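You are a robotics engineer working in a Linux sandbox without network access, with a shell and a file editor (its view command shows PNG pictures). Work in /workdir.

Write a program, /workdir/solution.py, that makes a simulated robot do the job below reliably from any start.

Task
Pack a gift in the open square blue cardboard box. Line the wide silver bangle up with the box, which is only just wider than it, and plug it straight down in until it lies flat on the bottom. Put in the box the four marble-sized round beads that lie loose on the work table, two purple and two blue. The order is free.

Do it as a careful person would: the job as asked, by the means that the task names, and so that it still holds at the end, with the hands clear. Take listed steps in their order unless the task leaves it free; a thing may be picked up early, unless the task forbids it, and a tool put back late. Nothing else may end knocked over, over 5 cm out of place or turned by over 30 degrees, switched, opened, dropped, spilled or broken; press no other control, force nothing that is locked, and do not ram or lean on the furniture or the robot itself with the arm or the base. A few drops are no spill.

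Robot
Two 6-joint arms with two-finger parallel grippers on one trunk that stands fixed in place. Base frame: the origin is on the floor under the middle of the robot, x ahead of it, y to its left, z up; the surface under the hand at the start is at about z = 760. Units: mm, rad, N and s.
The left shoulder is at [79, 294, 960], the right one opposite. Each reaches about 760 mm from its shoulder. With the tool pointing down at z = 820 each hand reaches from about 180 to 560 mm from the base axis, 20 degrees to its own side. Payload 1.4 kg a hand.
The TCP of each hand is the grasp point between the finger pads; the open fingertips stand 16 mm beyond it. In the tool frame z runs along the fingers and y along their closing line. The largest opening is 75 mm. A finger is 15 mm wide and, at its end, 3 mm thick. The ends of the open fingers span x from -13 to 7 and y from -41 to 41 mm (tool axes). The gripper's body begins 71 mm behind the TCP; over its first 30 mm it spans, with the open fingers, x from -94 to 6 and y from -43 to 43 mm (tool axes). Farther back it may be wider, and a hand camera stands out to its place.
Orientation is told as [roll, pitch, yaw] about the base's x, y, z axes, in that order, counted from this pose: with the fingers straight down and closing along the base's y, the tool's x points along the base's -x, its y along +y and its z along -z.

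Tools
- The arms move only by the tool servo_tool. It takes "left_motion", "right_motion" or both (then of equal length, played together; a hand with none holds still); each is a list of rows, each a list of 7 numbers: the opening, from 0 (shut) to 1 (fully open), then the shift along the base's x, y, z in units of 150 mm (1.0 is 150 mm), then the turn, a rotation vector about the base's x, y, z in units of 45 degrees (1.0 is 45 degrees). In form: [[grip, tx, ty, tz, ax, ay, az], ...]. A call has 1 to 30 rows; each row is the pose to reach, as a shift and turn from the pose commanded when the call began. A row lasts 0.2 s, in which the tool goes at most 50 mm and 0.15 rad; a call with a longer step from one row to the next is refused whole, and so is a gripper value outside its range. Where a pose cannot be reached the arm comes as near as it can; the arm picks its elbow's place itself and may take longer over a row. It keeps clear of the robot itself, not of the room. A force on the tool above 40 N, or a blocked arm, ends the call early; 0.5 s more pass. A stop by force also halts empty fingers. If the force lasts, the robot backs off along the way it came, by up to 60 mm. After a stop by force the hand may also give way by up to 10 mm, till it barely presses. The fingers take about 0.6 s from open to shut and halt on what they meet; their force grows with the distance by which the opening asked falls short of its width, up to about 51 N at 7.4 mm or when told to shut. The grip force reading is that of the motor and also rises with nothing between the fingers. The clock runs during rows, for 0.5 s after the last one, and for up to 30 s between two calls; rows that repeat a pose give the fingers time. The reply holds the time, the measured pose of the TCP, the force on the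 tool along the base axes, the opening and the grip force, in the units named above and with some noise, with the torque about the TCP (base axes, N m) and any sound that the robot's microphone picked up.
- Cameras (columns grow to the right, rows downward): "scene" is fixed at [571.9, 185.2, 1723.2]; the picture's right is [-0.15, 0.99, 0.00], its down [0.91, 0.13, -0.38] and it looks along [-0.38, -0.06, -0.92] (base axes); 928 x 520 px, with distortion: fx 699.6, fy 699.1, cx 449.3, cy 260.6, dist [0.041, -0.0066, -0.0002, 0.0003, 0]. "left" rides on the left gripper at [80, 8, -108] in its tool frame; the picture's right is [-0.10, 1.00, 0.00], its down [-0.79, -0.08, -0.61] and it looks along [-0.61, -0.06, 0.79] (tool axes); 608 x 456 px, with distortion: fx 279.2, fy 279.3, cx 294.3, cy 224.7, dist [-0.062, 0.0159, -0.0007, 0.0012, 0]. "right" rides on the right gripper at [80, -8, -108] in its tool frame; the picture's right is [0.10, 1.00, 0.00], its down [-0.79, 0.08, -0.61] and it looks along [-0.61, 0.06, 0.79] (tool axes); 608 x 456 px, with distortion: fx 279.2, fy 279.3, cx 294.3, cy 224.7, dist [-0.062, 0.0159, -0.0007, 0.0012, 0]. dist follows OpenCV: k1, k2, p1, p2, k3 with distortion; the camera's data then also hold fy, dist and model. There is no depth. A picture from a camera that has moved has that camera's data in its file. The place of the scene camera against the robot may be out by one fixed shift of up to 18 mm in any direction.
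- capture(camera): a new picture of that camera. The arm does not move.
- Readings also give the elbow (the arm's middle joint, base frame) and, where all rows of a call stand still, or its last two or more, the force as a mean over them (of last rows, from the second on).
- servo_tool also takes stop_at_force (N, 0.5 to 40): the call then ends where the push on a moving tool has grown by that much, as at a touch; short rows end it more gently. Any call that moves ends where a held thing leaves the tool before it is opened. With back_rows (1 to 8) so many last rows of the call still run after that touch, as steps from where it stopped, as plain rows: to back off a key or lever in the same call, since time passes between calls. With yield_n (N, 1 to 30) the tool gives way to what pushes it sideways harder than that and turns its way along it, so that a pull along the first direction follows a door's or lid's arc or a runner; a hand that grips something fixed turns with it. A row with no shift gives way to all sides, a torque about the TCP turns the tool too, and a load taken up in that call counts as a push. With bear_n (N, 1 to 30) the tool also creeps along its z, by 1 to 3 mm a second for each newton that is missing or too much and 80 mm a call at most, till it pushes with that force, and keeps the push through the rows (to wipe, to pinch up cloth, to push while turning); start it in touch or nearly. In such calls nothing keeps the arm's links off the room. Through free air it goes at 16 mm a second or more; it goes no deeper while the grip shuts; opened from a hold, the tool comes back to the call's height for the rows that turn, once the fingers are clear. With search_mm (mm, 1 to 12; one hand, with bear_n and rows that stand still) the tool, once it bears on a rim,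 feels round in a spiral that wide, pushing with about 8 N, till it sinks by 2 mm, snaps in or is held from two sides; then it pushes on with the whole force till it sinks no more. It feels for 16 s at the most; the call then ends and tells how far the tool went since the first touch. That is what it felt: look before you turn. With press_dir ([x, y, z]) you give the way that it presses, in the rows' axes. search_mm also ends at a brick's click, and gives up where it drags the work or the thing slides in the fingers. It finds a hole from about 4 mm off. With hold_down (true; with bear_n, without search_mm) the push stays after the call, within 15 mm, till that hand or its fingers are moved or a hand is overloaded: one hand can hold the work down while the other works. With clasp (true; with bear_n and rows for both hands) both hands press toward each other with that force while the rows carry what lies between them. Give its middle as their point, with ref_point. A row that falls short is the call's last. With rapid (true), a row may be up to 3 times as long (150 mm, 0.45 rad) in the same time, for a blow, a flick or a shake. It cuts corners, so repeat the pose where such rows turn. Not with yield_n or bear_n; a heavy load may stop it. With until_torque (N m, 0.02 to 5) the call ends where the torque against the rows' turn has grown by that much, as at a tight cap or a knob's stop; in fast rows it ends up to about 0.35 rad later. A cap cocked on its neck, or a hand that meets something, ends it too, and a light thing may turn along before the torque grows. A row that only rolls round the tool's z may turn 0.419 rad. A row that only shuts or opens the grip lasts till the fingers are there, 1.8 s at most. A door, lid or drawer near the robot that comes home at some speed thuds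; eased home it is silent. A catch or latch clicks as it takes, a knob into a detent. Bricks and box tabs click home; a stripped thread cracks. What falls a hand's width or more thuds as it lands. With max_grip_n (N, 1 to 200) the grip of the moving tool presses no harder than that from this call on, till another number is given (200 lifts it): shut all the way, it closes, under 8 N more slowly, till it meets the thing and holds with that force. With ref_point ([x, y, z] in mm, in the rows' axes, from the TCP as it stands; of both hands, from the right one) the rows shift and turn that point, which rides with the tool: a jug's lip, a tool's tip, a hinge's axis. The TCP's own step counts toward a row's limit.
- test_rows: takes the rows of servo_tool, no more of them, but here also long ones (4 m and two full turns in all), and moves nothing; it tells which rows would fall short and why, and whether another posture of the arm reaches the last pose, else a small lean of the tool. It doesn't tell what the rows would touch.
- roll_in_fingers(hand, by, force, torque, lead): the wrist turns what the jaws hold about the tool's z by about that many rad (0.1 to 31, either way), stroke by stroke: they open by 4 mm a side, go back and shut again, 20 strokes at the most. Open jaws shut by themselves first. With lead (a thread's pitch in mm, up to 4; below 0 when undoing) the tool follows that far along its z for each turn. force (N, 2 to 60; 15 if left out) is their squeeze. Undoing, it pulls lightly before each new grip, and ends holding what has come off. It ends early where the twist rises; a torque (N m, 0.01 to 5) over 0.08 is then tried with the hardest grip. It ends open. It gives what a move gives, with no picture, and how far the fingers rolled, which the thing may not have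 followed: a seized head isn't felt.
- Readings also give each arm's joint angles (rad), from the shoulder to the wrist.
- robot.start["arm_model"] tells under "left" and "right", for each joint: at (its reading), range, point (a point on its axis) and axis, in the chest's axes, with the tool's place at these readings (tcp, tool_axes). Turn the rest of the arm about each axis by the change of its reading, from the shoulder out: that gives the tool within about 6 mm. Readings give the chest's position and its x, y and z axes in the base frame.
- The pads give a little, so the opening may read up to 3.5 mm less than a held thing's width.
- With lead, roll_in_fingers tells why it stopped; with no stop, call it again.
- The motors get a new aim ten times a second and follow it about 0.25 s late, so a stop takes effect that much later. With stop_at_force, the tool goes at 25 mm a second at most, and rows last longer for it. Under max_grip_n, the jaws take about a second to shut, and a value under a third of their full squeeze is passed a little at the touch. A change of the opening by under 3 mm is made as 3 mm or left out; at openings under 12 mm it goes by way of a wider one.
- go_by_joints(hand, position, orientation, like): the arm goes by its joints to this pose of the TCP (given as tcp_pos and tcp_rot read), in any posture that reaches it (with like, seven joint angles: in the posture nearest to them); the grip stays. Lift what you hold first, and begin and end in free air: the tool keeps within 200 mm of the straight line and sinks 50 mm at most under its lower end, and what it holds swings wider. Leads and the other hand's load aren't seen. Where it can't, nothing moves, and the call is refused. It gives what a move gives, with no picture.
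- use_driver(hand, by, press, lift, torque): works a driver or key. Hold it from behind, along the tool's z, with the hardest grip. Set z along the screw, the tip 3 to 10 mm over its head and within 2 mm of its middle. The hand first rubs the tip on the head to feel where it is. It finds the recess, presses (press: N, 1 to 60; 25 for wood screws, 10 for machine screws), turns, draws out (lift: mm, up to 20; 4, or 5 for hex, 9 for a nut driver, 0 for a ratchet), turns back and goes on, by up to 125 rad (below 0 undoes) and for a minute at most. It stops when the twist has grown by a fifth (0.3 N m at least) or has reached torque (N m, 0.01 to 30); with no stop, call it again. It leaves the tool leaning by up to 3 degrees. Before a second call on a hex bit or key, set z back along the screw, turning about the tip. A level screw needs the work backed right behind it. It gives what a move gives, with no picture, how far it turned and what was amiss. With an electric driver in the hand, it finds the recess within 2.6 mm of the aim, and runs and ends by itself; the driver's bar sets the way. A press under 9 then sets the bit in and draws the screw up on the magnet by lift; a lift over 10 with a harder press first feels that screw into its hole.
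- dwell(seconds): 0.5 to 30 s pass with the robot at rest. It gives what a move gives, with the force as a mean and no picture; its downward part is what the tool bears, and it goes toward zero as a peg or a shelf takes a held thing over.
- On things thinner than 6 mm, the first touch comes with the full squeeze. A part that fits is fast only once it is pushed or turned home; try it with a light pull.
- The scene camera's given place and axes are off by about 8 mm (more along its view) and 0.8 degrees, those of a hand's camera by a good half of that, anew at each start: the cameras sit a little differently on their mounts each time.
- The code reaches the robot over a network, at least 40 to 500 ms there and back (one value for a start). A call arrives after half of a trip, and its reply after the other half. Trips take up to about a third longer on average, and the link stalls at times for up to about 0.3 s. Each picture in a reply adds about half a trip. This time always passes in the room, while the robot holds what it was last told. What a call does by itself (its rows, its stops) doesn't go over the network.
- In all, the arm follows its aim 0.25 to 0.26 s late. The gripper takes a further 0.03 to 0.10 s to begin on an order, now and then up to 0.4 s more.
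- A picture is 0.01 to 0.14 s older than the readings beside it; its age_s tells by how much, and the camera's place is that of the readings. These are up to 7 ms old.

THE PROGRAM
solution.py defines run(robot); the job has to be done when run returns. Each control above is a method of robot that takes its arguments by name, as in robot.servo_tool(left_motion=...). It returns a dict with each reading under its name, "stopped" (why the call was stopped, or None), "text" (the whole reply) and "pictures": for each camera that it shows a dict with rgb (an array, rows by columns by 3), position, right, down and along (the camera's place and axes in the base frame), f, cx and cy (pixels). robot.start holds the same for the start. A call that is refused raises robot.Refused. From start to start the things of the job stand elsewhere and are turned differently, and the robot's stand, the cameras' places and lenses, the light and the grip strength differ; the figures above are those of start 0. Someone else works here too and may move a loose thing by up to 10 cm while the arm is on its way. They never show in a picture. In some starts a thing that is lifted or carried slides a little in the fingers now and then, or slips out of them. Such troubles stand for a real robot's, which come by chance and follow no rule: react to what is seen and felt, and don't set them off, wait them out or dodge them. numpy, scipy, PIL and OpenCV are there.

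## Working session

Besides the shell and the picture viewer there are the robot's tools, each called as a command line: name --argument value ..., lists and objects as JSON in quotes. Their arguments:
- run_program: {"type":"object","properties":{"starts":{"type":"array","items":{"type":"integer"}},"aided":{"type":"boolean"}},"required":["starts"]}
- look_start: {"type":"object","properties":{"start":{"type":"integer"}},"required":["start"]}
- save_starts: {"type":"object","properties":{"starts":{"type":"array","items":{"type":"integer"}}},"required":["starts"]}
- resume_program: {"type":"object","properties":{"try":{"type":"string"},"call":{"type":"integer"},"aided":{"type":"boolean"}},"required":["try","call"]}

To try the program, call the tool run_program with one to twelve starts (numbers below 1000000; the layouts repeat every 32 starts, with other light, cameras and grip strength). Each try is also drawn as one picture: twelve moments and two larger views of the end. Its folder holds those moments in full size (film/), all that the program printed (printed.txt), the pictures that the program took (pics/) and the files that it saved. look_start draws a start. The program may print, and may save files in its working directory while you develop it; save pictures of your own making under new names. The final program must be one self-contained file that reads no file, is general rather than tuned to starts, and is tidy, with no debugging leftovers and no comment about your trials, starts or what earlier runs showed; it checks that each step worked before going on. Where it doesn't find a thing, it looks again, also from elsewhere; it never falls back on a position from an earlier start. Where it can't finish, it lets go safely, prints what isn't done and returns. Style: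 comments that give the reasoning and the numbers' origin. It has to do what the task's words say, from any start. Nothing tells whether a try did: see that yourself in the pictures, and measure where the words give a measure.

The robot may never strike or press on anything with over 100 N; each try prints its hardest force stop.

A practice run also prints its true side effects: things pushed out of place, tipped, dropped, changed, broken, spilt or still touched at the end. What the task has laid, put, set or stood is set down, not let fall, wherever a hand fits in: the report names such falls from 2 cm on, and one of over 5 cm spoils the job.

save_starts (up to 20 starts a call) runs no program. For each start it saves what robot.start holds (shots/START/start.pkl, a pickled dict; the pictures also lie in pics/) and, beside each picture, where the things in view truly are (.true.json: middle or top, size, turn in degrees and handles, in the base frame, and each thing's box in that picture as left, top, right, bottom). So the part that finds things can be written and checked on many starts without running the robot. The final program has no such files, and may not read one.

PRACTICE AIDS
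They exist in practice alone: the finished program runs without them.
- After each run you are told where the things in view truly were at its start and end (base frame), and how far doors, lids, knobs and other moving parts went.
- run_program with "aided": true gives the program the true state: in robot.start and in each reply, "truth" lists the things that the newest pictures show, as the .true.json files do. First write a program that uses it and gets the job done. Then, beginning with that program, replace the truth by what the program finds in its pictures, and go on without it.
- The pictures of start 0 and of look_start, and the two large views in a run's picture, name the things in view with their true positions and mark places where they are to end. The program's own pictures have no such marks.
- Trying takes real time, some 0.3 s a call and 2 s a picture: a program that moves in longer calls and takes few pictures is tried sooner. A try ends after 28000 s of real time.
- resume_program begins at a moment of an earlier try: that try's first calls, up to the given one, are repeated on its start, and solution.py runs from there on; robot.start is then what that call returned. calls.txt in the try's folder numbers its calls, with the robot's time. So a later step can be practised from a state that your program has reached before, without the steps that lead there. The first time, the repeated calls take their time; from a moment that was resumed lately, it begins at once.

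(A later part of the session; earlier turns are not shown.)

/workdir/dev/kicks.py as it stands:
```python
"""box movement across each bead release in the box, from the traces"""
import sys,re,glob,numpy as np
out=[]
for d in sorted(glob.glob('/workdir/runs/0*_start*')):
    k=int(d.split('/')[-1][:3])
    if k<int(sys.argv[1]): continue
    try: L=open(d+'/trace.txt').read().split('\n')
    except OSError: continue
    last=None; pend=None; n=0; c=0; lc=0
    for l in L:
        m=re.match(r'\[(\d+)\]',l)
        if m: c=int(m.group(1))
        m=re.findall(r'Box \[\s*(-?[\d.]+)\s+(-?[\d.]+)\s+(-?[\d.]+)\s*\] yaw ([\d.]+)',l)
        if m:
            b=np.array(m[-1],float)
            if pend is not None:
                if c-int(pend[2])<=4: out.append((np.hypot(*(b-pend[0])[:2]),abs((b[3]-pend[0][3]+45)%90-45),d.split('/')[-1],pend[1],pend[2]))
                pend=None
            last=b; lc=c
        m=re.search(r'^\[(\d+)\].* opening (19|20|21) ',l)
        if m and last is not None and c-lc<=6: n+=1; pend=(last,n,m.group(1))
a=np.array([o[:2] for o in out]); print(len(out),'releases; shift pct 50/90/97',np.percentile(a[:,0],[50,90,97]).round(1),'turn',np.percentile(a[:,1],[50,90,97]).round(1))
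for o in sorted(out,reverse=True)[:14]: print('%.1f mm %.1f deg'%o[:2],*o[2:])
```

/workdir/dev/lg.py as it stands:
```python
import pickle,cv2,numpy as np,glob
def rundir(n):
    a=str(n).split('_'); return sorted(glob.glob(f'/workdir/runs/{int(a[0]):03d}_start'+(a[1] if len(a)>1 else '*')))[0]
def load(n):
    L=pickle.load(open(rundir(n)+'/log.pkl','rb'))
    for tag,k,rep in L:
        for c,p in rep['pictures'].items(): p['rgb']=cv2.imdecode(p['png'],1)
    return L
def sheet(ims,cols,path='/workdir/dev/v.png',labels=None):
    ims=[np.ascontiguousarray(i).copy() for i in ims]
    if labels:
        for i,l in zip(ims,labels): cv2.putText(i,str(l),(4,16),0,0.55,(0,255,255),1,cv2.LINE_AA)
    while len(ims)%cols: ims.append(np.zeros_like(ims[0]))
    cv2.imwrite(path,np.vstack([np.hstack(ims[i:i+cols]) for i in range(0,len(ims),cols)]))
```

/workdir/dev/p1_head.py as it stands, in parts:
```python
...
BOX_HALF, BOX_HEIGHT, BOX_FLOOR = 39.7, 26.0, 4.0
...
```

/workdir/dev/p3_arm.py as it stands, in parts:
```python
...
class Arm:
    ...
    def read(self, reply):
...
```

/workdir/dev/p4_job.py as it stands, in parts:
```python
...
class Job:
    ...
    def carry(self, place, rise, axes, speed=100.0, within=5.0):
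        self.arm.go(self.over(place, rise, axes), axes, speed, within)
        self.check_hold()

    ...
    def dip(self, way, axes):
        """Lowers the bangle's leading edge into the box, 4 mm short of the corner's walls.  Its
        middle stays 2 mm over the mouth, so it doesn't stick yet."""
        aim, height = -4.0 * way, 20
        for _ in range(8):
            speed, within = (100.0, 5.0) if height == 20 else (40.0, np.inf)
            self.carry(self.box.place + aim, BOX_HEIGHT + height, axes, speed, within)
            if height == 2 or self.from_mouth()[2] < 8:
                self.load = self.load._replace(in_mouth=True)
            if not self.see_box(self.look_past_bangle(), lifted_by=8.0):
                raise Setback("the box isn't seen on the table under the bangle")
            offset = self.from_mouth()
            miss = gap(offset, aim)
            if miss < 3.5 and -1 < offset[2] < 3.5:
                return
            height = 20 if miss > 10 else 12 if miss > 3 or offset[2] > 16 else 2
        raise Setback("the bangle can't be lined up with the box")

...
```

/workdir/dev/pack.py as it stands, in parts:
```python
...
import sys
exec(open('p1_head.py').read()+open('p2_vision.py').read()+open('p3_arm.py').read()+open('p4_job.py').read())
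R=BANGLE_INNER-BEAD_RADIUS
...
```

run_program --starts '[160,138,78,74,104,128,102,168]'

```text
start 160: the program ran to its end; ended at 216 s after 188 calls; force stops 0; side effects: none; picture: runs/045_start160/film.png
truly, at the start (base frame, mm): silver bangle middle [436.0, 153.0, 769.0], turned 56.0 degrees; gift box middle [299.0, 93.0, 773.0], turned -158.0 degrees; large amethyst bead middle [273.0, -19.0, 768.0], turned 113.0 degrees; large amethyst bead middle [311.0, 436.0, 768.0], turned -63.0 degrees; large lapis bead middle [455.0, -203.0, 768.0], turned 22.0 degrees; large lapis bead middle [425.0, -38.0, 768.0], turned -152.0 degrees; chain-nose pliers middle [580.0, 147.0, 764.0], turned -90.0 degrees; round pendant blank middle [566.0, -32.0, 761.0], turned -90.0 degrees; flat-nose pliers middle [607.0, 373.0, 764.0], turned -18.0 degrees; chain-nose pliers handle middle [616.0, 155.0, 764.0], turned to -0.0 degrees (shut 17.0, open 0.0); peacock pendant middle [588.0, 47.0, 766.0], turned -90.0 degrees; flat-nose pliers handle middle [610.0, 408.0, 764.0], turned to -0.0 degrees (shut 17.0, open 0.0); stone bead link middle [609.0, 63.0, 764.0], turned 90.0 degrees; stone bead link middle [609.0, 32.0, 764.0], turned -90.0 degrees; wire-wrapped silk bead middle [633.0, 84.0, 765.0], turned -128.0 degrees; round-nose pliers handle middle [589.0, -215.0, 764.0], turned to -0.0 degrees (shut 17.0, open 0.0)
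truly, at the end (base frame, mm): silver bangle middle [292.0, 115.0, 773.0], turned 36.0 degrees; gift box middle [292.0, 115.0, 773.0], turned -157.0 degrees; large amethyst bead middle [304.0, 97.0, 772.0], turned -128.0 degrees; large amethyst bead middle [280.0, 122.0, 772.0], turned -131.0 degrees; large lapis bead middle [289.0, 106.0, 772.0], turned 116.0 degrees; large lapis bead middle [304.0, 131.0, 772.0], turned -87.0 degrees; leather polishing block middle [570.0, -480.0, 772.0], turned -20.0 degrees; howlite bead middle [560.0, -305.0, 764.0], turned 4.0 degrees; measuring jug middle [620.0, -680.0, 832.0], turned 155.0 degrees
truly, parts that move: chain-nose pliers handle turns from 17 (shut) to 0 (open) degrees: -0 at the start, -0 to -0 on the way, -0 at the end; flat-nose pliers handle turns from 17 (shut) to 0 (open) degrees: -0 at the start, -0 to -0 on the way, -0 at the end; round-nose pliers handle turns from 17 (shut) to 0 (open) degrees: -0 at the start, -0 to -0 on the way, -0 at the end; kitchen scale tare button slides from 0 (shut) to 2 (open) mm: -0 at the start, -0 to -0 on the way, -0 at the end

start 138: the program ran to its end; ended at 291 s after 172 calls; force stops 0; side effects: none; picture: runs/045_start138/film.png
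truly, at the start (base frame, mm): silver bangle middle [485.0, 145.0, 769.0], turned -47.0 degrees; gift box middle [500.0, 28.0, 773.0], turned 152.0 degrees; large amethyst bead middle [433.0, -110.0, 768.0], turned -116.0 degrees; large amethyst bead middle [492.0, 352.0, 768.0], turned -118.0 degrees; large lapis bead middle [350.0, -167.0, 768.0], turned -164.0 degrees; large lapis bead middle [315.0, -61.0, 768.0], turned 92.0 degrees; round pendant blank middle [616.0, -82.0, 761.0], turned -90.0 degrees; peacock pendant middle [638.0, -3.0, 766.0], turned -90.0 degrees; round-nose pliers handle middle [639.0, -265.0, 764.0], turned to -0.0 degrees (shut 17.0, open 0.0); stone bead link middle [659.0, -18.0, 764.0], turned -90.0 degrees; chain-nose pliers middle [630.0, 97.0, 764.0], turned -90.0 degrees; wire-wrapped silk bead middle [676.0, -44.0, 765.0], turned -91.0 degrees; howlite bead middle [610.0, -355.0, 764.0], turned 4.0 degrees; round-nose pliers middle [663.0, -292.0, 764.0], turned 28.0 degrees
truly, at the end (base frame, mm): silver bangle middle [485.0, 37.0, 773.0], turned -50.0 degrees; gift box middle [486.0, 37.0, 773.0], turned 160.0 degrees; large amethyst bead middle [489.0, 46.0, 772.0], turned -102.0 degrees; large amethyst bead middle [495.0, 17.0, 772.0], turned 179.0 degrees; large lapis bead middle [503.0, 53.0, 772.0], turned 139.0 degrees; large lapis bead middle [468.0, 37.0, 772.0], turned 139.0 degrees; leather polishing block middle [620.0, -530.0, 772.0], turned -20.0 degrees; howlite bead middle [610.0, -355.0, 764.0], turned 4.0 degrees
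truly, parts that move: round-nose pliers handle turns from 17 (shut) to 0 (open) degrees: -0 at the start, -0 to -0 on the way, -0 at the end; chain-nose pliers handle turns from 17 (shut) to 0 (open) degrees: -0 at the start, -0 to -0 on the way, -0 at the end; flat-nose pliers handle turns from 17 (shut) to 0 (open) degrees: -0 at the start, -0 to -0 on the way, -0 at the end

start 78: the program ran to its end; ended at 302 s after 224 calls; force stops 0; side effects: none; picture: runs/045_start78/film.png
truly, at the start (base frame, mm): silver bangle middle [501.0, 225.0, 769.0], turned 94.0 degrees; gift box middle [472.0, 121.0, 773.0], turned -11.0 degrees; large amethyst bead middle [444.0, -247.0, 768.0], turned -77.0 degrees; large amethyst bead middle [499.0, 291.0, 768.0], turned -176.0 degrees; large lapis bead middle [398.0, -339.0, 768.0], turned 27.0 degrees; large lapis bead middle [463.0, -69.0, 768.0], turned -82.0 degrees; round pendant blank middle [616.0, -32.0, 761.0], turned -90.0 degrees; round-nose pliers handle middle [639.0, -215.0, 764.0], turned to -0.0 degrees (shut 17.0, open 0.0); howlite bead middle [610.0, -305.0, 764.0], turned 4.0 degrees; round-nose pliers middle [663.0, -242.0, 764.0], turned 28.0 degrees
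truly, at the end (base frame, mm): silver bangle middle [472.0, 121.0, 773.0], turned 67.0 degrees; gift box middle [472.0, 121.0, 773.0], turned -24.0 degrees; large amethyst bead middle [477.0, 114.0, 772.0], turned -17.0 degrees; large amethyst bead middle [451.0, 125.0, 772.0], turned 133.0 degrees; large lapis bead middle [459.0, 111.0, 772.0], turned 64.0 degrees; large lapis bead middle [484.0, 141.0, 772.0], turned 146.0 degrees; leather polishing block middle [620.0, -480.0, 772.0], turned -20.0 degrees
truly, parts that move: round-nose pliers handle turns from 17 (shut) to 0 (open) degrees: -0 at the start, -0 to -0 on the way, -0 at the end; chain-nose pliers handle turns from 17 (shut) to 0 (open) degrees: -0 at the start, -0 to -0 on the way, -0 at the end; flat-nose pliers handle turns from 17 (shut) to 0 (open) degrees: -0 at the start, -0 to -0 on the way, -0 at the end; kitchen scale tare button slides from 0 (shut) to 2 (open) mm: -0 at the start, -0 to -0 on the way, -0 at the end

start 74: the program ran to its end; ended at 296 s after 175 calls; force stops 0; side effects: none; picture: runs/045_start74/film.png
truly, at the start (base frame, mm): silver bangle middle [485.0, 145.0, 769.0], turned -47.0 degrees; gift box middle [500.0, 28.0, 773.0], turned 152.0 degrees; large amethyst bead middle [433.0, -110.0, 768.0], turned -116.0 degrees; large amethyst bead middle [492.0, 352.0, 768.0], turned -118.0 degrees; large lapis bead middle [350.0, -167.0, 768.0], turned -164.0 degrees; large lapis bead middle [315.0, -61.0, 768.0], turned 92.0 degrees; round pendant blank middle [616.0, -82.0, 761.0], turned -90.0 degrees; peacock pendant middle [638.0, -3.0, 766.0], turned -90.0 degrees; chain-nose pliers middle [630.0, 97.0, 764.0], turned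 -90.0 degrees; round-nose pliers handle middle [639.0, -265.0, 764.0], turned to -0.0 degrees (shut 17.0, open 0.0); stone bead link middle [659.0, -18.0, 764.0], turned -90.0 degrees; wire-wrapped silk bead middle [676.0, -44.0, 765.0], turned -91.0 degrees; stone bead link middle [659.0, 13.0, 764.0], turned 90.0 degrees; round-nose pliers middle [663.0, -292.0, 764.0], turned 28.0 degrees; chain-nose pliers handle middle [666.0, 105.0, 764.0], turned to -0.0 degrees (shut 17.0, open 0.0)
truly, at the end (base frame, mm): silver bangle middle [474.0, 29.0, 773.0], turned -56.0 degrees; gift box middle [474.0, 28.0, 773.0], turned 155.0 degrees; large amethyst bead middle [463.0, 21.0, 772.0], turned -104.0 degrees; large amethyst bead middle [496.0, 30.0, 772.0], turned -118.0 degrees; large lapis bead middle [480.0, 27.0, 772.0], turned -148.0 degrees; large lapis bead middle [464.0, 45.0, 772.0], turned 138.0 degrees; leather polishing block middle [620.0, -530.0, 772.0], turned -20.0 degrees; copper disc middle [615.0, 585.0, 761.0], turned -90.0 degrees; turquoise bead middle [625.0, 405.0, 764.0], turned -43.0 degrees; steel bench block middle [640.0, 520.0, 769.0], turned -84.0 degrees; howlite bead middle [610.0, -355.0, 764.0], turned 4.0 degrees
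truly, parts that move: round-nose pliers handle turns from 17 (shut) to 0 (open) degrees: -0 at the start, -0 to -0 on the way, -0 at the end; chain-nose pliers handle turns from 17 (shut) to 0 (open) degrees: -0 at the start, -0 to -0 on the way, -0 at the end; flat-nose pliers handle turns from 17 (shut) to 0 (open) degrees: -0 at the start, -0 to -0 on the way, -0 at the end

start 104: the program ran to its end; ended at 260 s after 179 calls; force stops 0; side effects: none; picture: runs/045_start104/film.png
truly, at the start (base frame, mm): silver bangle middle [294.0, 197.0, 769.0], turned -124.0 degrees; gift box middle [453.0, 53.0, 773.0], turned 113.0 degrees; large amethyst bead middle [305.0, -223.0, 768.0], turned 53.0 degrees; large amethyst bead middle [284.0, 292.0, 768.0], turned -114.0 degrees; large lapis bead middle [456.0, -183.0, 768.0], turned -1.0 degrees; large lapis bead middle [285.0, -118.0, 768.0], turned -112.0 degrees; chain-nose pliers middle [580.0, 147.0, 764.0], turned -90.0 degrees; round pendant blank middle [566.0, -32.0, 761.0], turned -90.0 degrees; round-nose pliers handle middle [589.0, -215.0, 764.0], turned to -0.0 degrees (shut 17.0, open 0.0); peacock pendant middle [588.0, 47.0, 766.0], turned -90.0 degrees; round-nose pliers middle [613.0, -242.0, 764.0], turned 28.0 degrees; chain-nose pliers handle middle [616.0, 155.0, 764.0], turned to -0.0 degrees (shut 17.0, open 0.0); stone bead link middle [609.0, 63.0, 764.0], turned 90.0 degrees; stone bead link middle [609.0, 32.0, 764.0], turned -90.0 degrees; wire-wrapped silk bead middle [633.0, 84.0, 765.0], turned -128.0 degrees; wire-wrapped silk bead middle [626.0, 6.0, 765.0], turned -91.0 degrees
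truly, at the end (base frame, mm): silver bangle middle [458.0, 74.0, 773.0], turned -134.0 degrees; gift box middle [458.0, 74.0, 773.0], turned 113.0 degrees; large amethyst bead middle [460.0, 82.0, 772.0], turned 84.0 degrees; large amethyst bead middle [442.0, 64.0, 772.0], turned 137.0 degrees; large lapis bead middle [473.0, 92.0, 772.0], turned 32.0 degrees; large lapis bead middle [474.0, 61.0, 772.0], turned 147.0 degrees; leather polishing block middle [570.0, -480.0, 772.0], turned -20.0 degrees; steel bench block middle [590.0, 570.0, 769.0], turned -84.0 degrees; flat-nose pliers middle [607.0, 373.0, 764.0], turned -18.0 degrees; flat-nose pliers handle middle [610.0, 408.0, 764.0], turned to -0.0 degrees (shut 17.0, open 0.0); measuring jug middle [620.0, -680.0, 832.0], turned 155.0 degrees; finger ring middle [660.0, -555.0, 762.0], turned -90.0 degrees
truly, parts that move: round-nose pliers handle turns from 17 (shut) to 0 (open) degrees: -0 at the start, -0 to -0 on the way, -0 at the end; chain-nose pliers handle turns from 17 (shut) to 0 (open) degrees: -0 at the start, -0 to -0 on the way, -0 at the end; flat-nose pliers handle turns from 17 (shut) to 0 (open) degrees: -0 at the start, -0 to -0 on the way, -0 at the end

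start 128: the program ran to its end; ended at 215 s after 189 calls; force stops 0; side effects: none; picture: runs/045_start128/film.png
truly, at the start (base frame, mm): silver bangle middle [436.0, 153.0, 769.0], turned 56.0 degrees; gift box middle [299.0, 93.0, 773.0], turned -158.0 degrees; large amethyst bead middle [273.0, -19.0, 768.0], turned 113.0 degrees; large amethyst bead middle [311.0, 436.0, 768.0], turned -63.0 degrees; large lapis bead middle [455.0, -203.0, 768.0], turned 22.0 degrees; large lapis bead middle [425.0, -38.0, 768.0], turned -152.0 degrees; chain-nose pliers middle [580.0, 147.0, 764.0], turned -90.0 degrees; round pendant blank middle [566.0, -32.0, 761.0], turned -90.0 degrees; flat-nose pliers middle [607.0, 373.0, 764.0], turned -18.0 degrees; chain-nose pliers handle middle [616.0, 155.0, 764.0], turned to -0.0 degrees (shut 17.0, open 0.0); peacock pendant middle [588.0, 47.0, 766.0], turned -90.0 degrees; turquoise bead middle [575.0, 455.0, 764.0], turned -43.0 degrees; stone bead link middle [609.0, 63.0, 764.0], turned 90.0 degrees; flat-nose pliers handle middle [610.0, 408.0, 764.0], turned to -0.0 degrees (shut 17.0, open 0.0); stone bead link middle [609.0, 32.0, 764.0], turned -90.0 degrees; wire-wrapped silk bead middle [633.0, 84.0, 765.0], turned -128.0 degrees
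truly, at the end (base frame, mm): silver bangle middle [303.0, 114.0, 773.0], turned 38.0 degrees; gift box middle [303.0, 114.0, 773.0], turned -157.0 degrees; large amethyst bead middle [321.0, 111.0, 772.0], turned 125.0 degrees; large amethyst bead middle [285.0, 129.0, 772.0], turned -72.0 degrees; large lapis bead middle [297.0, 104.0, 772.0], turned 44.0 degrees; large lapis bead middle [309.0, 124.0, 772.0], turned 164.0 degrees; leather polishing block middle [570.0, -480.0, 772.0], turned -20.0 degrees; turquoise bead middle [575.0, 455.0, 764.0], turned -43.0 degrees; copper disc middle [565.0, 635.0, 761.0], turned -90.0 degrees; steel bench block middle [590.0, 570.0, 769.0], turned -84.0 degrees; flat-nose pliers middle [607.0, 373.0, 764.0], turned -18.0 degrees; flat-nose pliers handle middle [610.0, 408.0, 764.0], turned to -0.0 degrees (shut 17.0, open 0.0); copper disc middle [605.0, 650.0, 761.0], turned -90.0 degrees; howlite bead middle [560.0, -305.0, 764.0], turned 4.0 degrees; measuring jug middle [620.0, -680.0, 832.0], turned 155.0 degrees
truly, parts that move: chain-nose pliers handle turns from 17 (shut) to 0 (open) degrees: -0 at the start, -0 to -0 on the way, -0 at the end; flat-nose pliers handle turns from 17 (shut) to 0 (open) degrees: -0 at the start, -0 to -0 on the way, -0 at the end; round-nose pliers handle turns from 17 (shut) to 0 (open) degrees: -0 at the start, -0 to -0 on the way, -0 at the end; kitchen scale tare button slides from 0 (shut) to 2 (open) mm: -0 at the start, -0 to -0 on the way, -0 at the end

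start 102: the program ran to its end; ended at 295 s after 211 calls; force stops 0; side effects: none; picture: runs/045_start102/film.png
truly, at the start (base frame, mm): silver bangle middle [572.0, 180.0, 769.0], turned 54.0 degrees; gift box middle [489.0, 11.0, 773.0], turned -121.0 degrees; large amethyst bead middle [529.0, -111.0, 768.0], turned -75.0 degrees; large amethyst bead middle [464.0, 362.0, 768.0], turned -29.0 degrees; large lapis bead middle [562.0, -248.0, 768.0], turned -148.0 degrees; large lapis bead middle [399.0, -128.0, 768.0], turned 121.0 degrees
truly, at the end (base frame, mm): silver bangle middle [476.0, 12.0, 773.0], turned 35.0 degrees; gift box middle [476.0, 12.0, 773.0], turned -120.0 degrees; large amethyst bead middle [471.0, 2.0, 772.0], turned -13.0 degrees; large amethyst bead middle [500.0, 8.0, 772.0], turned -106.0 degrees; large lapis bead middle [484.0, 28.0, 772.0], turned -119.0 degrees; large lapis bead middle [471.0, 18.0, 772.0], turned 80.0 degrees
truly, parts that move: chain-nose pliers handle turns from 17 (shut) to 0 (open) degrees: -0 at the start, -0 to -0 on the way, -0 at the end; flat-nose pliers handle turns from 17 (shut) to 0 (open) degrees: -0 at the start, -0 to -0 on the way, -0 at the end; round-nose pliers handle turns from 17 (shut) to 0 (open) degrees: -0 at the start, -0 to -0 on the way, -0 at the end; kitchen scale tare button slides from 0 (shut) to 2 (open) mm: -0 at the start, -0 to -0 on the way, -0 at the end
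the bangle can't be lined up with the box

start 168: the program ran to its end; ended at 245 s after 188 calls; force stops 0; side effects: none; picture: runs/045_start168/film.png
truly, at the start (base frame, mm): silver bangle middle [294.0, 197.0, 769.0], turned -124.0 degrees; gift box middle [453.0, 53.0, 773.0], turned 113.0 degrees; large amethyst bead middle [305.0, -223.0, 768.0], turned 53.0 degrees; large amethyst bead middle [284.0, 292.0, 768.0], turned -114.0 degrees; large lapis bead middle [456.0, -183.0, 768.0], turned -1.0 degrees; large lapis bead middle [285.0, -118.0, 768.0], turned -112.0 degrees; chain-nose pliers middle [580.0, 147.0, 764.0], turned -90.0 degrees; round pendant blank middle [566.0, -32.0, 761.0], turned -90.0 degrees; peacock pendant middle [588.0, 47.0, 766.0], turned -90.0 degrees; round-nose pliers handle middle [589.0, -215.0, 764.0], turned to -0.0 degrees (shut 17.0, open 0.0); chain-nose pliers handle middle [616.0, 155.0, 764.0], turned to -0.0 degrees (shut 17.0, open 0.0); stone bead link middle [609.0, 63.0, 764.0], turned 90.0 degrees; round-nose pliers middle [613.0, -242.0, 764.0], turned 28.0 degrees; stone bead link middle [609.0, 32.0, 764.0], turned -90.0 degrees; wire-wrapped silk bead middle [633.0, 84.0, 765.0], turned -128.0 degrees; wire-wrapped silk bead middle [626.0, 6.0, 765.0], turned -91.0 degrees
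truly, at the end (base frame, mm): silver bangle middle [458.0, 69.0, 773.0], turned -131.0 degrees; gift box middle [458.0, 68.0, 773.0], turned 114.0 degrees; large amethyst bead middle [451.0, 66.0, 772.0], turned 81.0 degrees; large amethyst bead middle [456.0, 86.0, 772.0], turned 53.0 degrees; large lapis bead middle [472.0, 81.0, 772.0], turned -11.0 degrees; large lapis bead middle [475.0, 53.0, 772.0], turned -109.0 degrees; leather polishing block middle [570.0, -480.0, 772.0], turned -20.0 degrees; howlite bead middle [560.0, -305.0, 764.0], turned 4.0 degrees; measuring jug middle [620.0, -680.0, 832.0], turned 155.0 degrees
truly, parts that move: round-nose pliers handle turns from 17 (shut) to 0 (open) degrees: -0 at the start, -0 to -0 on the way, -0 at the end; chain-nose pliers handle turns from 17 (shut) to 0 (open) degrees: -0 at the start, -0 to -0 on the way, -0 at the end; flat-nose pliers handle turns from 17 (shut) to 0 (open) degrees: -0 at the start, -0 to -0 on the way, -0 at the end
```

```bash
cd /workdir; python3 dev/kicks.py 45 | head -8; cd dev; python3 tt.py 45_102 25 70 | cut -c1-190; grep -c "##" ../runs/045_*/trace.txt
```

```text
30 releases; shift pct 50/90/97 [2.  5.4 9.1] turn [0.3 3.3 5.8]
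12.0 mm 14.6 deg 045_start78 4 219
8.6 mm 4.5 deg 045_start138 3 129
7.2 mm 2.9 deg 045_start168 3 133
5.2 mm 0.1 deg 045_start102 2 152
4.9 mm 2.8 deg 045_start138 2 98
4.3 mm 3.2 deg 045_start74 2 99
4.3 mm 3.9 deg 045_start160 4 183
[25] left TRUE  | Ring [570.4 180.5 778.6] lean [-0.2 -0.1] 0.21
[26] t=39 l to [568.6 180.2 827.8] rpy [0 -25 -12.7] err [-4 0.5 -7.5] F [0.0, 0.8, -4.3] w 50.7
[27] t=40 l to [568.6 180.2 827.8] rpy [0 -25 -12.7] err [-1.1 1.3 -1] F [4.8, -0.8, -2.5] w 50.7
[28] t=43 l to [487.7 13.2 827.7] rpy [12.7 -33.6 -39.9] err [-0.3 2.5 1.5] F [7.5, -3.8, -2.0] w 50.7
[29] left TRUE  | Box [490.5 9.5 762.2] yaw 60.2 lean [-1.1 0.7] 0.99
[30] t=45 l to [486.6 10.1 819.2] rpy [12.7 -33.6 -39.9] err [-1.4 2.8 -0.3] F [1.0, -0.5, -0.4] w 50.7
[31] left TRUE  | Box [489.4 10.3 759.6] yaw 60.2 lean [-0.1 0.1] 0.98
[32] t=46 l to [486.3 10.4 808.5] rpy [12.7 -33.6 -39.9] err [-1.6 2.3 1.1] F [-0.8, 1.8, -0.3] w 50.7
[33] left TRUE  | Box [489.4 10.2 758.8] yaw 60.4 lean [-0 -0] 0.96
[34] t=48 l to [486.3 10.2 818] rpy [12.7 -33.6 -39.9] err [-1 1.3 -1.7] F [2.2, -1.9, -3.9] w 50.7
[35] left TRUE  | Box [489.6 10 759.9] yaw 60.3 lean [0 -0.1] 0.98
[36] t=49 l to [486.5 10 809.2] rpy [12.7 -33.6 -39.9] err [-0.5 1.3 2.5] F [-5.8, 3.8, 0.6] w 50.7
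[37] left TRUE  | Box [489.9 10 760.6] yaw 60.3 lean [-0.1 0.1] 0.96
[38] t=51 l to [486.7 10 809.5] rpy [12.7 -33.6 -39.9] err [0.3 0.4 1.1] F [-4.2, 4.1, -1.1] w 50.7
[39] left TRUE  | Box [489.5 10 759.1] yaw 60.3 lean [0 0.1] 0.97
[40] t=52 l to [486.4 10.1 808.3] rpy [12.7 -33.6 -39.9] err [0.5 -0.5 2.6] F [-0.9, 1.8, 0.7] w 50.7
[41] left TRUE  | Box [489.1 10 759.1] yaw 60.4 lean [0.1 -0.1] 0.97
[42] t=53 l to [486.1 10 808.6] rpy [12.7 -33.6 -39.9] err [-0.1 0.1 1.8] F [-2.1, 1.8, -0.1] w 50.7
[43] left TRUE  | Box [489 10.1 759.2] yaw 60.4 lean [-0 0.1] 0.98
## the bangle can't be lined up with the box
[44] t=55 l to [486 10.1 825.4] rpy [12.6 -33.7 -39.9] err [-0.6 -0.2 -5.7] F [0.4, 0.0, -3.3] w 51.1
[45] t=56 l to [486 10.1 825.4] rpy [12.6 -33.7 -39.9] err [0 1 -2.4] F [1.5, -1.9, -3.5] w 51.1
[46] left TRUE  | Box [490.5 11.5 759.9] yaw 60.5 lean [-0 0] 0.97
[47] t=57 l to [486 11.1 826.3] rpy [12.5 -33.5 -39.6] err [0.5 -0.2 0.8] F [2.6, -1.9, -2.9] w 51.1
[48] t=60 l to [568.6 180.2 827.4] rpy [0 -25 -12.7] err [1 -1.5 3.5] F [-6.5, 0.5, -1.1] w 51.1
[49] t=62 l to [568.6 180.2 794.4] rpy [0 -25 -12.7] err [0.4 -1.5 4.7] F [-0.8, 0.2, 1.3] w 51.1
[50] t=64 l to [568.6 180.2 774.4] rpy [0 -25 -12.7] err [0 -1.1 7.4] F [-4.6, 0.2, 4.3] w 51.1
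[51] t=65 l to [568.6 180.2 766.4] rpy [0 -25 -12.7] err [0.1 -1 15.3] F [-10.2, 1.7, 5.7] w 51.1
[53] t=67 l opening 35 -> 34.7 force 0.0 moved [0.6 -1 0.2] F [-0.9, -0.5, -1.5]
[54] t=69 l to [569.5 177.5 822.9] rpy [0.3 -25.9 -12.8] err [4.4 -0.8 1.5] F [-6.3, 1.2, -2.2] w 34.7
[55] t=72 l to [255 515 950] rpy [0 0 50] err [2.8 -1.7 5] F [-1.3, -1.8, -0.9] w 34.7
[56] scene TRUE  | Box [494 4.7 754] yaw 58.2 lean [0.1 0.1] 0.76 |  | Ring [583.6 172 772.7] lean [-0 -0] 0.33 | Box [492.2 1.6 746.6] yaw 58.1 lean [3.7 4.4] 0.92 | Bead [403.8 -132.1 768]
[57] t=74 l opening 75 -> 74.9 force 0.2 moved [-0.2 -0.1 -0] F [-1.3, -2.8, -1.5]
[58] t=79 l to [494 4.7 844] rpy [0 -20 -34.3] err [1.1 0.1 4.3] F [2.8, -0.3, -0.1] w 74.9
[59] left TRUE  | Box [487.7 12 759.8] yaw 60.0 lean [1.4 -0.8] 0.98 | 
[60] t=81 l to [577.4 178.7 839.9] rpy [-0 -25 -13.2] err [-0.4 -0.7 1.1] F [-8.5, 2.1, 0.4] w 74.9
[61] left TRUE  | Ring [574.8 178.1 775.3] lean [-2.9 1.2] 0.36
[62] t=84 l to [572.8 178.6 805.7] rpy [-0 -25 -13.2] err [1.5 -0.1 1.6] F [-0.7, -0.1, 1.9] w 74.9
[63] left TRUE  | Ring [572.7 178.5 776.7] lean [-1.9 -0.3] 0.35
[64] t=86 l opening 26 -> 26.5 force 0.0 moved [-1.8 0.2 -3.5] F [-4.6, 1.6, 0.8]
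[65] t=87 l to [570.8 178.9 782.2] rpy [-0 -25 -13.2] err [0.1 -0.2 1] F [-1.1, 1.0, 2.4] w 26.5
[66] t=88 l to [570.8 178.9 768.2] rpy [-0 -25 -13.2] err [0.7 -1.6 8.9] F [-0.8, 0.1, 6.5] w 26.5
[68] left TRUE  | Ring [570.6 176.9 778] lean [-0.1 -0.4] 0.28
[69] t=91 l to [568.7 177.4 783.4] rpy [-0 -25 -13.2] err [-1 -0.1 -4.2] F [5.5, -1.2, -2.0] w 26.5
[70] left TRUE  | Ring [571.4 176.3 778.1] lean [-0.2 -0.6] 0.28
../runs/045_start102/trace.txt:1
../runs/045_start104/trace.txt:0
../runs/045_start128/trace.txt:0
../runs/045_start138/trace.txt:0
../runs/045_start160/trace.txt:0
../runs/045_start168/trace.txt:0
../runs/045_start74/trace.txt:0
../runs/045_start78/trace.txt:0
```

```bash
cd /workdir/dev; python3 tt.py 45_78 208 224 | cut -c1-220; python3 tt.py 45_138 122 133 | cut -c1-220;  python3 tt.py 45_168 126 137 | cut -c1-220
```

```text
[209] left TRUE  | Bead [346.4 12.5 766.4]
[210] t=281 l opening 0 -> 14.6 force 18.1 moved [0.3 0.1 -0.1] F [-1.1, 0.0, -0.6]
[211] t=283 l to [346.6 12.2 820.4] rpy [0 -10 -45.5] err [-0.9 0.6 -1.5] F [1.1, -1.0, -2.9] w 14.6
[212] t=285 l to [461.1 119.6 818.7] rpy [-0 -10 0.8] err [-0.3 -0.3 0.7] F [-7.5, 3.3, -0.7] w 14.6
[213] left TRUE  | Box [461.8 120.2 756.3] yaw 82.1 lean [-0.7 -0.3] 0.97 | Bead [446 124.9 768.7] | Bead [472 135.9 768.7] | Bead [458 110.9 768.7]
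[214] t=287 l to [471.4 119.9 803.6] rpy [-0 -10 0.8] err [-1.7 -0.8 -0] F [-8.4, 2.3, 0.1] w 14.6
[215] left TRUE  | Box [460.9 119.6 756.4] yaw 82.1 lean [-0.2 0.1] 0.93
[216] t=289 l to [471.1 119.7 769.5] rpy [-0 -10 0.8] err [0.5 -1 8.5] F [-0.8, -0.4, 4.1] w 14.6
[217] t=290 l to [471.1 119.7 761.5] rpy [-0 -10 0.8] err [0.5 -1.1 16.2] F [0.3, -1.2, 9.0] w 14.6
[219] t=293 l opening 19 -> 19.0 force 0.0 moved [0.7 -0.2 0.4] F [0.5, 0.9, 1.3]
[220] t=295 l to [472.1 117.2 819.5] rpy [-0.3 -10.2 0.7] err [0.4 1.3 -2.9] F [0.4, -1.4, -2.7] w 19.0
[221] t=296 l opening 75 -> 75.0 force 0.0 moved [1.5 -0.5 4.6] F [0.2, 0.1, -1.6]
[222] t=298 l to [460.8 119.7 846.5] rpy [-0 -10 -24.2] err [0.6 1.9 -1] F [5.7, -1.8, -0.5] w 75.0
[223] left TRUE  | Box [471.8 124.5 757.5] yaw 67.5 lean [0.5 0] 0.99 | Bead [477.6 117.6 769.5] | Bead [451.6 127.6 769.5] | Bead [483.6 145.6 769.5] | Bead [459.6 114.6 769.5]
[224] t=302 l to [255 515 950] rpy [0 0 50] err [1 -1.6 2.1] F [-2.3, -4.3, -1.3] w 75.0
[122] t=212 r to [474.3 25.5 821.3] rpy [0 -25 12.9] err [1 0.5 0.4] F [-7.9, -7.4, 0.0] w 14.9
[123] right TRUE  | Box [481.2 26.8 759.5] yaw 64.2 lean [-0.2 -0.6] 1.00 | Bead [494 19.2 771.1] | Bead [471 35.2 771.1]
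[124] t=214 r to [482.6 36.7 804.6] rpy [0 -25 12.9] err [0.3 0.2 0.9] F [-5.9, -5.6, 0.7] w 14.9
[125] right TRUE  | Box [480.6 26.5 759.4] yaw 64.3 lean [0.1 -0] 1.00
[126] t=217 r to [482.3 37.1 771] rpy [0 -25 12.9] err [1.5 0.2 11.1] F [0.0, 0.9, 3.9] w 14.9
[127] t=219 r to [482.3 37.1 763] rpy [0 -25 12.9] err [1.8 0.9 18.1] F [-5.3, -3.8, 9.0] w 14.9
[129] t=223 r opening 19 -> 21.1 force 0.2 moved [0.6 -0.4 0.5] F [2.8, 2.9, 0.2]
[130] t=225 r to [485 37.6 822.5] rpy [-0.2 -26.1 13] err [-0.8 -0.6 -3.8] F [6.5, 6.4, -2.6] w 21.1
[131] t=226 r opening 75 -> 74.9 force 0.1 moved [0.2 -0.6 2.6] F [-0.4, -0.4, -1.5]
[132] t=228 r to [480.6 26.5 849.5] rpy [-0 -25 37.8] err [-1.1 0.2 -2.8] F [0.9, 1.1, -2.3] w 74.9
[133] right TRUE  | Box [486.4 32.9 760] yaw 68.8 lean [0 0.4] 1.00 | Bead [498.5 15.5 772.3] | Bead [497.5 36.5 772.3] | Bead [474.5 38.5 772.3]
[126] t=169 r to [460.4 54.3 820.9] rpy [0 -25 16.4] err [-0.4 -0.4 0.6] F [-0.5, -2.3, 0.4] w 14.7
[127] right TRUE  | Box [458 56 759.6] yaw 24.3 lean [0.7 0.6] 1.00 | Bead [446.6 60.5 772.3] | Bead [468.6 50.5 772.3]
[128] t=171 r to [458.8 66 807.2] rpy [0 -25 16.4] err [0.8 -0.3 1.5] F [-3.8, -5.5, 0.6] w 14.7
[129] right TRUE  | Box [459.2 56.8 760.1] yaw 24.3 lean [0 -0] 1.00
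[130] t=173 r to [459.4 66.3 772.9] rpy [0 -25 16.4] err [-0.6 -0.3 9.1] F [-2.1, -3.3, 4.8] w 14.7
[131] t=175 r to [459.4 66.3 764.9] rpy [0 -25 16.4] err [3.3 3.3 17.3] F [-4.9, -4.6, 4.3] w 14.7
[133] t=177 r opening 19 -> 19.7 force 0.0 moved [0.5 -0.5 0.3] F [-1.1, -0.6, 0.2]
[134] t=179 r to [463.8 69 823.1] rpy [0.6 -26.4 16.2] err [-0.3 0 -2.3] F [7.3, 6.7, -1.8] w 19.7
[135] t=180 r opening 75 -> 75.0 force 0.2 moved [0.3 -0.1 2.7] F [2.1, 2.1, -0.4]
[136] t=182 r to [459.2 56.8 850.1] rpy [0 -25 41.8] err [0.4 0.4 0.5] F [4.7, 5.2, 0.3] w 75.0
[137] right TRUE  | Box [464.8 61.4 760.6] yaw 27.2 lean [-0.6 -0.4] 0.94 | Bead [446.9 60.8 771.9] | Bead [470.9 71.8 771.9] | Bead [475.9 48.8 771.9]
```

```bash
cd /workdir/dev; python3 - <<'E'
s=open('p4_job.py').read()
s=s.replace("        aim, height = -4.0 * way, 20\n","        aim, height, lag = -4.0 * way, 20, 0\n")
s=s.replace("self.carry(self.box.place + aim, BOX_HEIGHT + height, axes, speed, within)","self.carry(self.box.place + aim, BOX_HEIGHT + height - lag, axes, speed, within)")
s=s.replace("""                return
            height = 20 if miss > 10""","""                return
            # Friction may hold the arm up by the same 2 mm time after time.
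            lag = min(lag + 1, 2) if height == 2 and offset[2] >= 3.5 else 0
            height = 20 if miss > 10""")
open('p4_job.py','w').write(s)
E
grep -n "def dip" -A22 p4_job.py; head -290 p2_vision.py
```

```text
389:    def dip(self, way, axes):
390-        """Lowers the bangle's leading edge into the box, 4 mm short of the corner's walls.  Its
391-        middle stays 2 mm over the mouth, so it doesn't stick yet."""
392-        aim, height, lag = -4.0 * way, 20, 0
393-        for _ in range(8):
394-            speed, within = (100.0, 5.0) if height == 20 else (40.0, np.inf)
395-            self.carry(self.box.place + aim, BOX_HEIGHT + height - lag, axes, speed, within)
396-            if height == 2 or self.from_mouth()[2] < 8:
397-                self.load = self.load._replace(in_mouth=True)
398-            if not self.see_box(self.look_past_bangle(), lifted_by=8.0):
399-                raise Setback("the box isn't seen on the table under the bangle")
400-            offset = self.from_mouth()
401-            miss = gap(offset, aim)
402-            if miss < 3.5 and -1 < offset[2] < 3.5:
403-                return
404-            # Friction may hold the arm up by the same 2 mm time after time.
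405-            lag = min(lag + 1, 2) if height == 2 and offset[2] >= 3.5 else 0
406-            height = 20 if miss > 10 else 12 if miss > 3 or offset[2] > 16 else 2
407-        raise Setback("the bangle can't be lined up with the box")
408-
409-    def shove(self, way, axes):
410-        """Leans the dipped edge against both walls of the corner, so that the light box slides a
411-        few mm into line.  Returns False if the edge rode over the walls instead."""
# ---------------------------------------------------------------------------------- pictures

def camera_axes(picture):
    return nearest_rotation(np.array([picture["right"], picture["down"], picture["along"]]).T)


GAMMA = 2.2


def chroma(rgb):
    """(log blue/red, log green/red): colour without brightness, so shadows drop out.
    The 4 grey levels that are added calm the grain in dark places."""
    log = np.log(rgb + 4.0)
    return np.stack([log[..., 2] - log[..., 0], log[..., 1] - log[..., 0]], -1)


class View:
    """A picture with its lens, the camera's pose in the base frame and the table's height."""

    def __init__(self, picture, place=None, axes=None, table=TABLE_Z):
        self.image = np.asarray(picture["rgb"], np.float32)
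        self.light = (self.image / 255) ** GAMMA          # a lens mixes light, not grey levels
        self.covered = np.zeros(self.image.shape[:2], np.uint8)
        self.place = np.array(picture["position"] if place is None else place, float)
        self.axes = camera_axes(picture) if axes is None else axes
        self.table = table
        self.focal = np.array([picture["f"], picture.get("fy", picture["f"])], float)
        self.centre = np.array([picture["cx"], picture["cy"]], float)
        self.dist = np.array(picture.get("dist", np.zeros(5)), float)
        self.size = np.array(self.image.shape[1::-1])
        self.table_tint = self._table_tint()
        self.tint = chroma(cv2.GaussianBlur(self.image, (0, 0), 0.8)) - self.table_tint

    def _table_tint(self):
        """The table fills most of the work area, so its colour serves as the white balance.
        The darker half of the samples is left out: that is where the gripper is."""
        grid = np.mgrid[300:620:8, -450:450:8].reshape(2, -1).T
        pixels = self.pixel(np.c_[grid, np.full(len(grid), self.table)])
        pixels = pixels[self.shows(pixels)]
        colours = self.sample(pixels) if len(pixels) > 50 else self.image[::8, ::8].reshape(-1, 3)
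        light = colours.sum(1)
        return np.median(chroma(colours[light >= np.median(light)]), 0)

    def lens(self, points):
        """Pixels of points given in the camera's axes (OpenCV's distortion model)."""
        depth = np.maximum(points[..., 2], 1e-3)
        x, y = np.clip(points[..., 0] / depth, -2, 2), np.clip(points[..., 1] / depth, -2, 2)
        k1, k2, p1, p2, k3 = self.dist
        r2 = x * x + y * y
        radial = 1 + r2 * (k1 + r2 * (k2 + r2 * k3))
        return np.stack([x * radial + 2 * p1 * x * y + p2 * (r2 + 2 * x * x),
                         y * radial + p1 * (r2 + 2 * y * y) + 2 * p2 * x * y], -1) * self.focal + self.centre

    def pixel(self, points):
        return self.lens((np.asarray(points, float) - self.place) @ self.axes)

    def rays(self, pixels):
        """Unit directions in the base frame."""
        matrix = np.array([[self.focal[0], 0, self.centre[0]], [0, self.focal[1], self.centre[1]], [0, 0, 1]])
        flat = cv2.undistortPointsIter(np.asarray(pixels, float).reshape(-1, 1, 2), matrix, self.dist,
                                       None, None, (cv2.TERM_CRITERIA_COUNT, 20, 0))[:, 0]
        return unit(np.c_[flat, np.ones(len(flat))]) @ self.axes.T

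    def on_level(self, pixel, height):
        """Where a pixel's ray meets the level `height` over the table; None if it never does."""
        ray = self.rays(pixel)[0]
        if ray[2] > -0.1:
            return None
        return self.place + ray * (self.table + height - self.place[2]) / ray[2]

    def shows(self, pixels, margin=3):
        """Which pixels are in the picture and not covered by the hand or by what it holds."""
        column, row = np.moveaxis(np.clip(np.round(pixels), 0, self.size - 1).astype(int), -1, 0)
        return np.all((pixels >= margin) & (pixels <= self.size - 1 - margin), -1) & (self.covered[row, column] == 0)

    def cover(self, points, margin):
        """Marks the convex hull of these points, and `margin` pixels round it, as covered."""
        hull = cv2.convexHull(np.round(self.pixel(points)).astype(np.int32))
        cv2.fillConvexPoly(self.covered, hull, 1)
        cv2.polylines(self.covered, [hull], True, 1, 2 * margin + 1)

    def sample(self, pixels, image=None):
        image = self.image if image is None else image
        where = [pixels[..., 1], pixels[..., 0]]
        if image.ndim == 2:
            return map_coordinates(image, where, order=1, mode="nearest")
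        return np.stack([map_coordinates(image[..., c], where, order=1, mode="nearest")
                         for c in range(image.shape[2])], -1)

    def scale(self, point):
        """Pixels per mm at a point."""
        return self.focal[0] / max((point - self.place) @ self.axes[:, 2], 1.0)


# Colours against the table's: the box is bluer and greener; both kinds of bead are far bluer
# than green, which neither the box (about +0.3) nor the grey gripper (+0.15) is.
def is_teal(tint, strength):
    return (tint[..., 0] > 0.42 * strength) & (tint[..., 1] > 0.26 * strength) & (tint[..., 0] - tint[..., 1] < 0.48)


def is_bead_coloured(tint):
    return tint[..., 0] - tint[..., 1] > 0.52


def is_shaded_bead_coloured(tint):
    """In the hand's shadow a purple bead is nearly black and its colour weak, so here a lack of
    green counts too.  Purple tool handles pass as well: this is for where a bead is expected."""
    return tint[..., 0] - tint[..., 1] - 0.7 * np.minimum(tint[..., 1], 0) > 0.52


def is_purple(tint):
    """Of the beads, the purple ones have about -0.35 of green, the blue ones +0.3."""
    return tint[..., 1] < -0.05


def is_plain(tint):
    """Table, its shadows, or bare metal: on the way from the table's beige to grey."""
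    return (np.abs(tint[..., 0] - 0.05) < 0.28) & (np.abs(tint[..., 1] - 0.42 * tint[..., 0]) < 0.08)


def is_not_blue(tint):
    return tint[..., 0] < 0.2


def blobs(mask, smallest):
    """(centre, area, pixels) of each connected patch of a mask."""
    count, labels, stats, centres = cv2.connectedComponentsWithStats(mask.astype(np.uint8))
    for i in range(1, count):
        x, y, width, height, area = stats[i]
        if area >= smallest:
            rows, columns = np.nonzero(labels[y:y + height, x:x + width] == i)
            yield centres[i], area, np.c_[columns + x, rows + y]


def robust(miss):
    """Residuals whose squares give Cauchy's loss, so that stray points hardly count."""
    return np.sign(miss) * np.sqrt(np.log1p(miss ** 2))


def box_edge(view, inside, outside):
    """The rim is much bluer than the table.  The walls' foot hardly is, as the table's own light
    falls on it, but it is far darker than a shadow.  In the box's shadow it is a little of both."""
    bluer = chroma(inside)[..., 0] - chroma(outside)[..., 0]
    darker = (outside[..., 0] + 4) / (inside[..., 0] + 4)
    stands_out = (bluer > 0.35) | (bluer > 0.06) & (darker > 1.8) | (bluer > 0.2) & (darker > 1.2)
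    return stands_out & is_not_blue(chroma(outside) - view.table_tint)


def finger_edge(view, inside, outside):
    return outside.mean(-1) > 1.3 * inside.mean(-1) + 5


def trace_outline(view, pixels, outward, reach, is_edge):
    """Looks up to `reach` pixels to both sides of a guessed outline for the true one.

    The outline is where the light is half way between that of its two sides; blur does not
    shift that point.  Returns the outline's pixels, and which of them are good."""
    step, side = 0.25, 8                                  # the sides are judged 2 px off
    offsets = np.arange(-reach - 3, reach + 3 + step / 2, step)
    light = gaussian_filter1d(view.sample(pixels[:, None] + outward[:, None] * offsets[:, None], view.light), 1, axis=1)
    colours = 255 * light ** (1 / GAMMA)
    fits = is_edge(view, colours[:, 4:-4 - 2 * side], colours[:, 4 + 2 * side:-4])
    jump = np.linalg.norm(colours[:, 8 + side:-side] - colours[:, side:-8 - side], axis=2) * fits
    found, good = pixels.copy(), np.zeros(len(pixels), bool)
    for i in np.nonzero(jump.max(1) > 0)[0]:
        j = int(np.argmax(jump[i])) + 4 + side
        inner = light[i, j - side - 2:j - side + 1].mean(0)
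        outer = light[i, j + side + 2:j + side + 5].mean(0)
        share = (light[i, j - side:j + side + 1] - outer) @ (inner - outer) / np.sum((inner - outer) ** 2)
        crossings = np.nonzero((share[:-1] >= 0.5) & (share[1:] < 0.5))[0]
        if len(crossings) == 1:
            k = crossings[0]
            found[i] += outward[i] * (offsets[j - side + k] + step * (share[k] - 0.5) / (share[k] - share[k + 1]))
            good[i] = True
    return found, good & view.shows(found)


# A finger's outline as its hand's camera sees it: down the outer edge, across the end, and up
# the far edge of the gripping face.  Tool axes; y counts from the gripping face outward.
FINGER_OUTLINE = np.array([[7.6, 18.2, -38], [7.4, 12.5, -24], [7.3, 7.5, -11.4], [7.1, 5.05, 3], [7, 2.9, 16],
                           [7, 0, 16], [-4.6, 0, 16], [-21.8, 0.2, -4], [-38, 1.5, -22]])


def finger_outline(width):
    """Points about 2 mm apart along both fingers' outlines, the way that the outline runs at
    each, and the side (+1 or -1) of the finger."""
    points, ways, sides = [], [], []
    for side in (-1, 1):
        corners = (FINGER_OUTLINE + [0, width / 2, 0]) * [1, side, 1]
        for a, b in zip(corners, corners[1:]):
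            count = max(2, int(np.linalg.norm(b - a) / 2))
            points.append(a + np.outer((np.arange(count) + 1) / (count + 1), b - a))
            ways.append(np.tile(unit(b - a), (count, 1)))
            sides += [side] * count
    return np.vstack(points), np.vstack(ways), np.array(sides)


def fit_mount(picture, width, place, axes):
    """Where a hand's camera really sits in its tool frame, from the outline of the fingers.
    `place` and `axes` are its nominal mount.  Returns the mount and the share of the outline
    that was seen."""
    view = View(picture)
    view.place, view.axes = place, axes
    points, ways, sides = finger_outline(width)
    pixels = view.pixel(points)
    along = unit(view.pixel(points + ways) - pixels)
    normals = along[:, ::-1] * [1, -1] * -sides[:, None]
    # First the shift, within 12 mm, that best lays the outline on dark-to-light edges.
    shifts = np.mgrid[-12:12.1:1, -12:12.1:1, -12:12.1:3].reshape(3, -1).T @ axes.T
    moved = view.pixel(points[::2] - shifts[:, None])
    grey = cv2.GaussianBlur(np.log(view.image.mean(2) + 8), (0, 0), 1.2)
    rise = view.sample(moved + 2 * normals[::2], grey) - view.sample(moved - 2 * normals[::2], grey)
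    x = np.r_[shifts[np.argmax(np.tanh(rise / 0.4).sum(1))], 0, 0, 0]

    def outline(x):
        return view.lens((points - place - x[:3]) @ turn(x[3:]) @ axes)

    for reach in (4, 2, 1):
        found, good = trace_outline(view, outline(x), normals, reach, finger_edge)

        def misfit(x):
            miss = np.sum((outline(x) - found) * normals, 1)[good]
            return np.r_[robust(miss / (0.25 * reach)) / 3, x[:3] / 4, x[3:] / (0.3 * DEG)]

        x = least_squares(misfit, x, x_scale=[1] * 3 + [0.005] * 3, method="lm").x
    close = good & (np.abs(np.sum((outline(x) - found) * normals, 1)) < 0.6)
    return place + x[:3], turn(x[3:]) @ axes, min(close[sides > 0].mean(), close[sides < 0].mean())


# A box: the middle of its underside, its axes, and the share of its uncovered outline that was seen.
Box = namedtuple("Box", "place axes seen")
BOX_CORNERS = np.array([[x * BOX_HALF, y * BOX_HALF, z] for z in (0, BOX_HEIGHT)
                        for x, y in ((-1, -1), (1, -1), (1, 1), (-1, 1))])


def in_box(box, place, margin=0.0):
    """As seen from above."""
    return np.abs((place - box.place) @ box.axes)[:2].max() < BOX_HALF + margin


def box_outline(view, place, axes):
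    """Points along the box's outline (in its own axes), their pixels and outward normals."""
    corners = view.pixel(BOX_CORNERS @ axes.T + place)
    hull = cv2.convexHull(corners.astype(np.float32), returnPoints=False)[:, 0]
    points, normals = [np.zeros((0, 3))], [np.zeros((0, 2))]
    for a, b in zip(hull, np.roll(hull, -1)):
        along = corners[b] - corners[a]
        length = np.linalg.norm(along)
        if 8 < length < 1000:
            share = np.linspace(3 / length, 1 - 3 / length, int(length / 2))[:, None]
            normal = np.array([along[1], -along[0]]) / length
            points.append(BOX_CORNERS[a] * (1 - share) + BOX_CORNERS[b] * share)
            normals.append(np.tile(normal * np.sign(normal @ (corners[a] - corners.mean(0))), (len(share), 1)))
    points = np.vstack(points)
    return points, view.pixel(points @ axes.T + place), np.vstack(normals)


def fit_box(view, place, axes, tilt_spread, height_spread, least_seen, search=8.0):
    """Fits the box's outline, starting up to `search` mm off.  The spreads tell how far it may
    seem to lean and to be off the table, which is how far the camera's pose may be wrong."""
    first = max(3.0, search * view.scale(place))
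    for reach in (first, max(3.0, first / 2), 3.0, 1.5, 1.5):
        points, pixels, normals = box_outline(view, place, axes)
        found, good = trace_outline(view, pixels, normals, round(reach), box_edge)
        if good.sum() < 20:
            return None
        noise = max(0.25, reach / 6)

        def misfit(x):
            new_place, new_axes = place + x[3:], turn(x[:3]) @ axes
            miss = np.sum((view.pixel(points[good] @ new_axes.T + new_place) - found[good]) * normals[good], 1)
            # Neighbouring points err alike, so about twelve of them count as one measurement.
            return np.r_[robust(miss / noise) / 3.5, new_axes[:2, 2] / tilt_spread,
                         (new_place[2] - view.table) / height_spread, x[3:] / 50]

        x = least_squares(misfit, np.zeros(6), x_scale=[0.01] * 3 + [1] * 3, method="lm").x
        place, axes = place + x[3:], turn(x[:3]) @ axes
    miss = np.sum((view.pixel(points @ axes.T + place) - found) * normals, 1)
    close = good & (np.abs(miss) < 1.0)
    # Edges that face all ways pin the box down; one or two alone would not.
    spread = np.linalg.eigvalsh(np.cov(normals[close].T))[0] if close.sum() > 10 else 0.0
    seen = close.sum() / max(view.shows(found).sum(), 1)
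    if close.mean() < 0.3 or seen < least_seen or spread < 0.04:
        return None
    return Box(place, axes, seen)


def teal_patches(view):
    """The largest patches of the box's colour.  Bangle and beads cut the box's patch into pieces,
    which are joined again; they also make it paler, hence the second round."""
```

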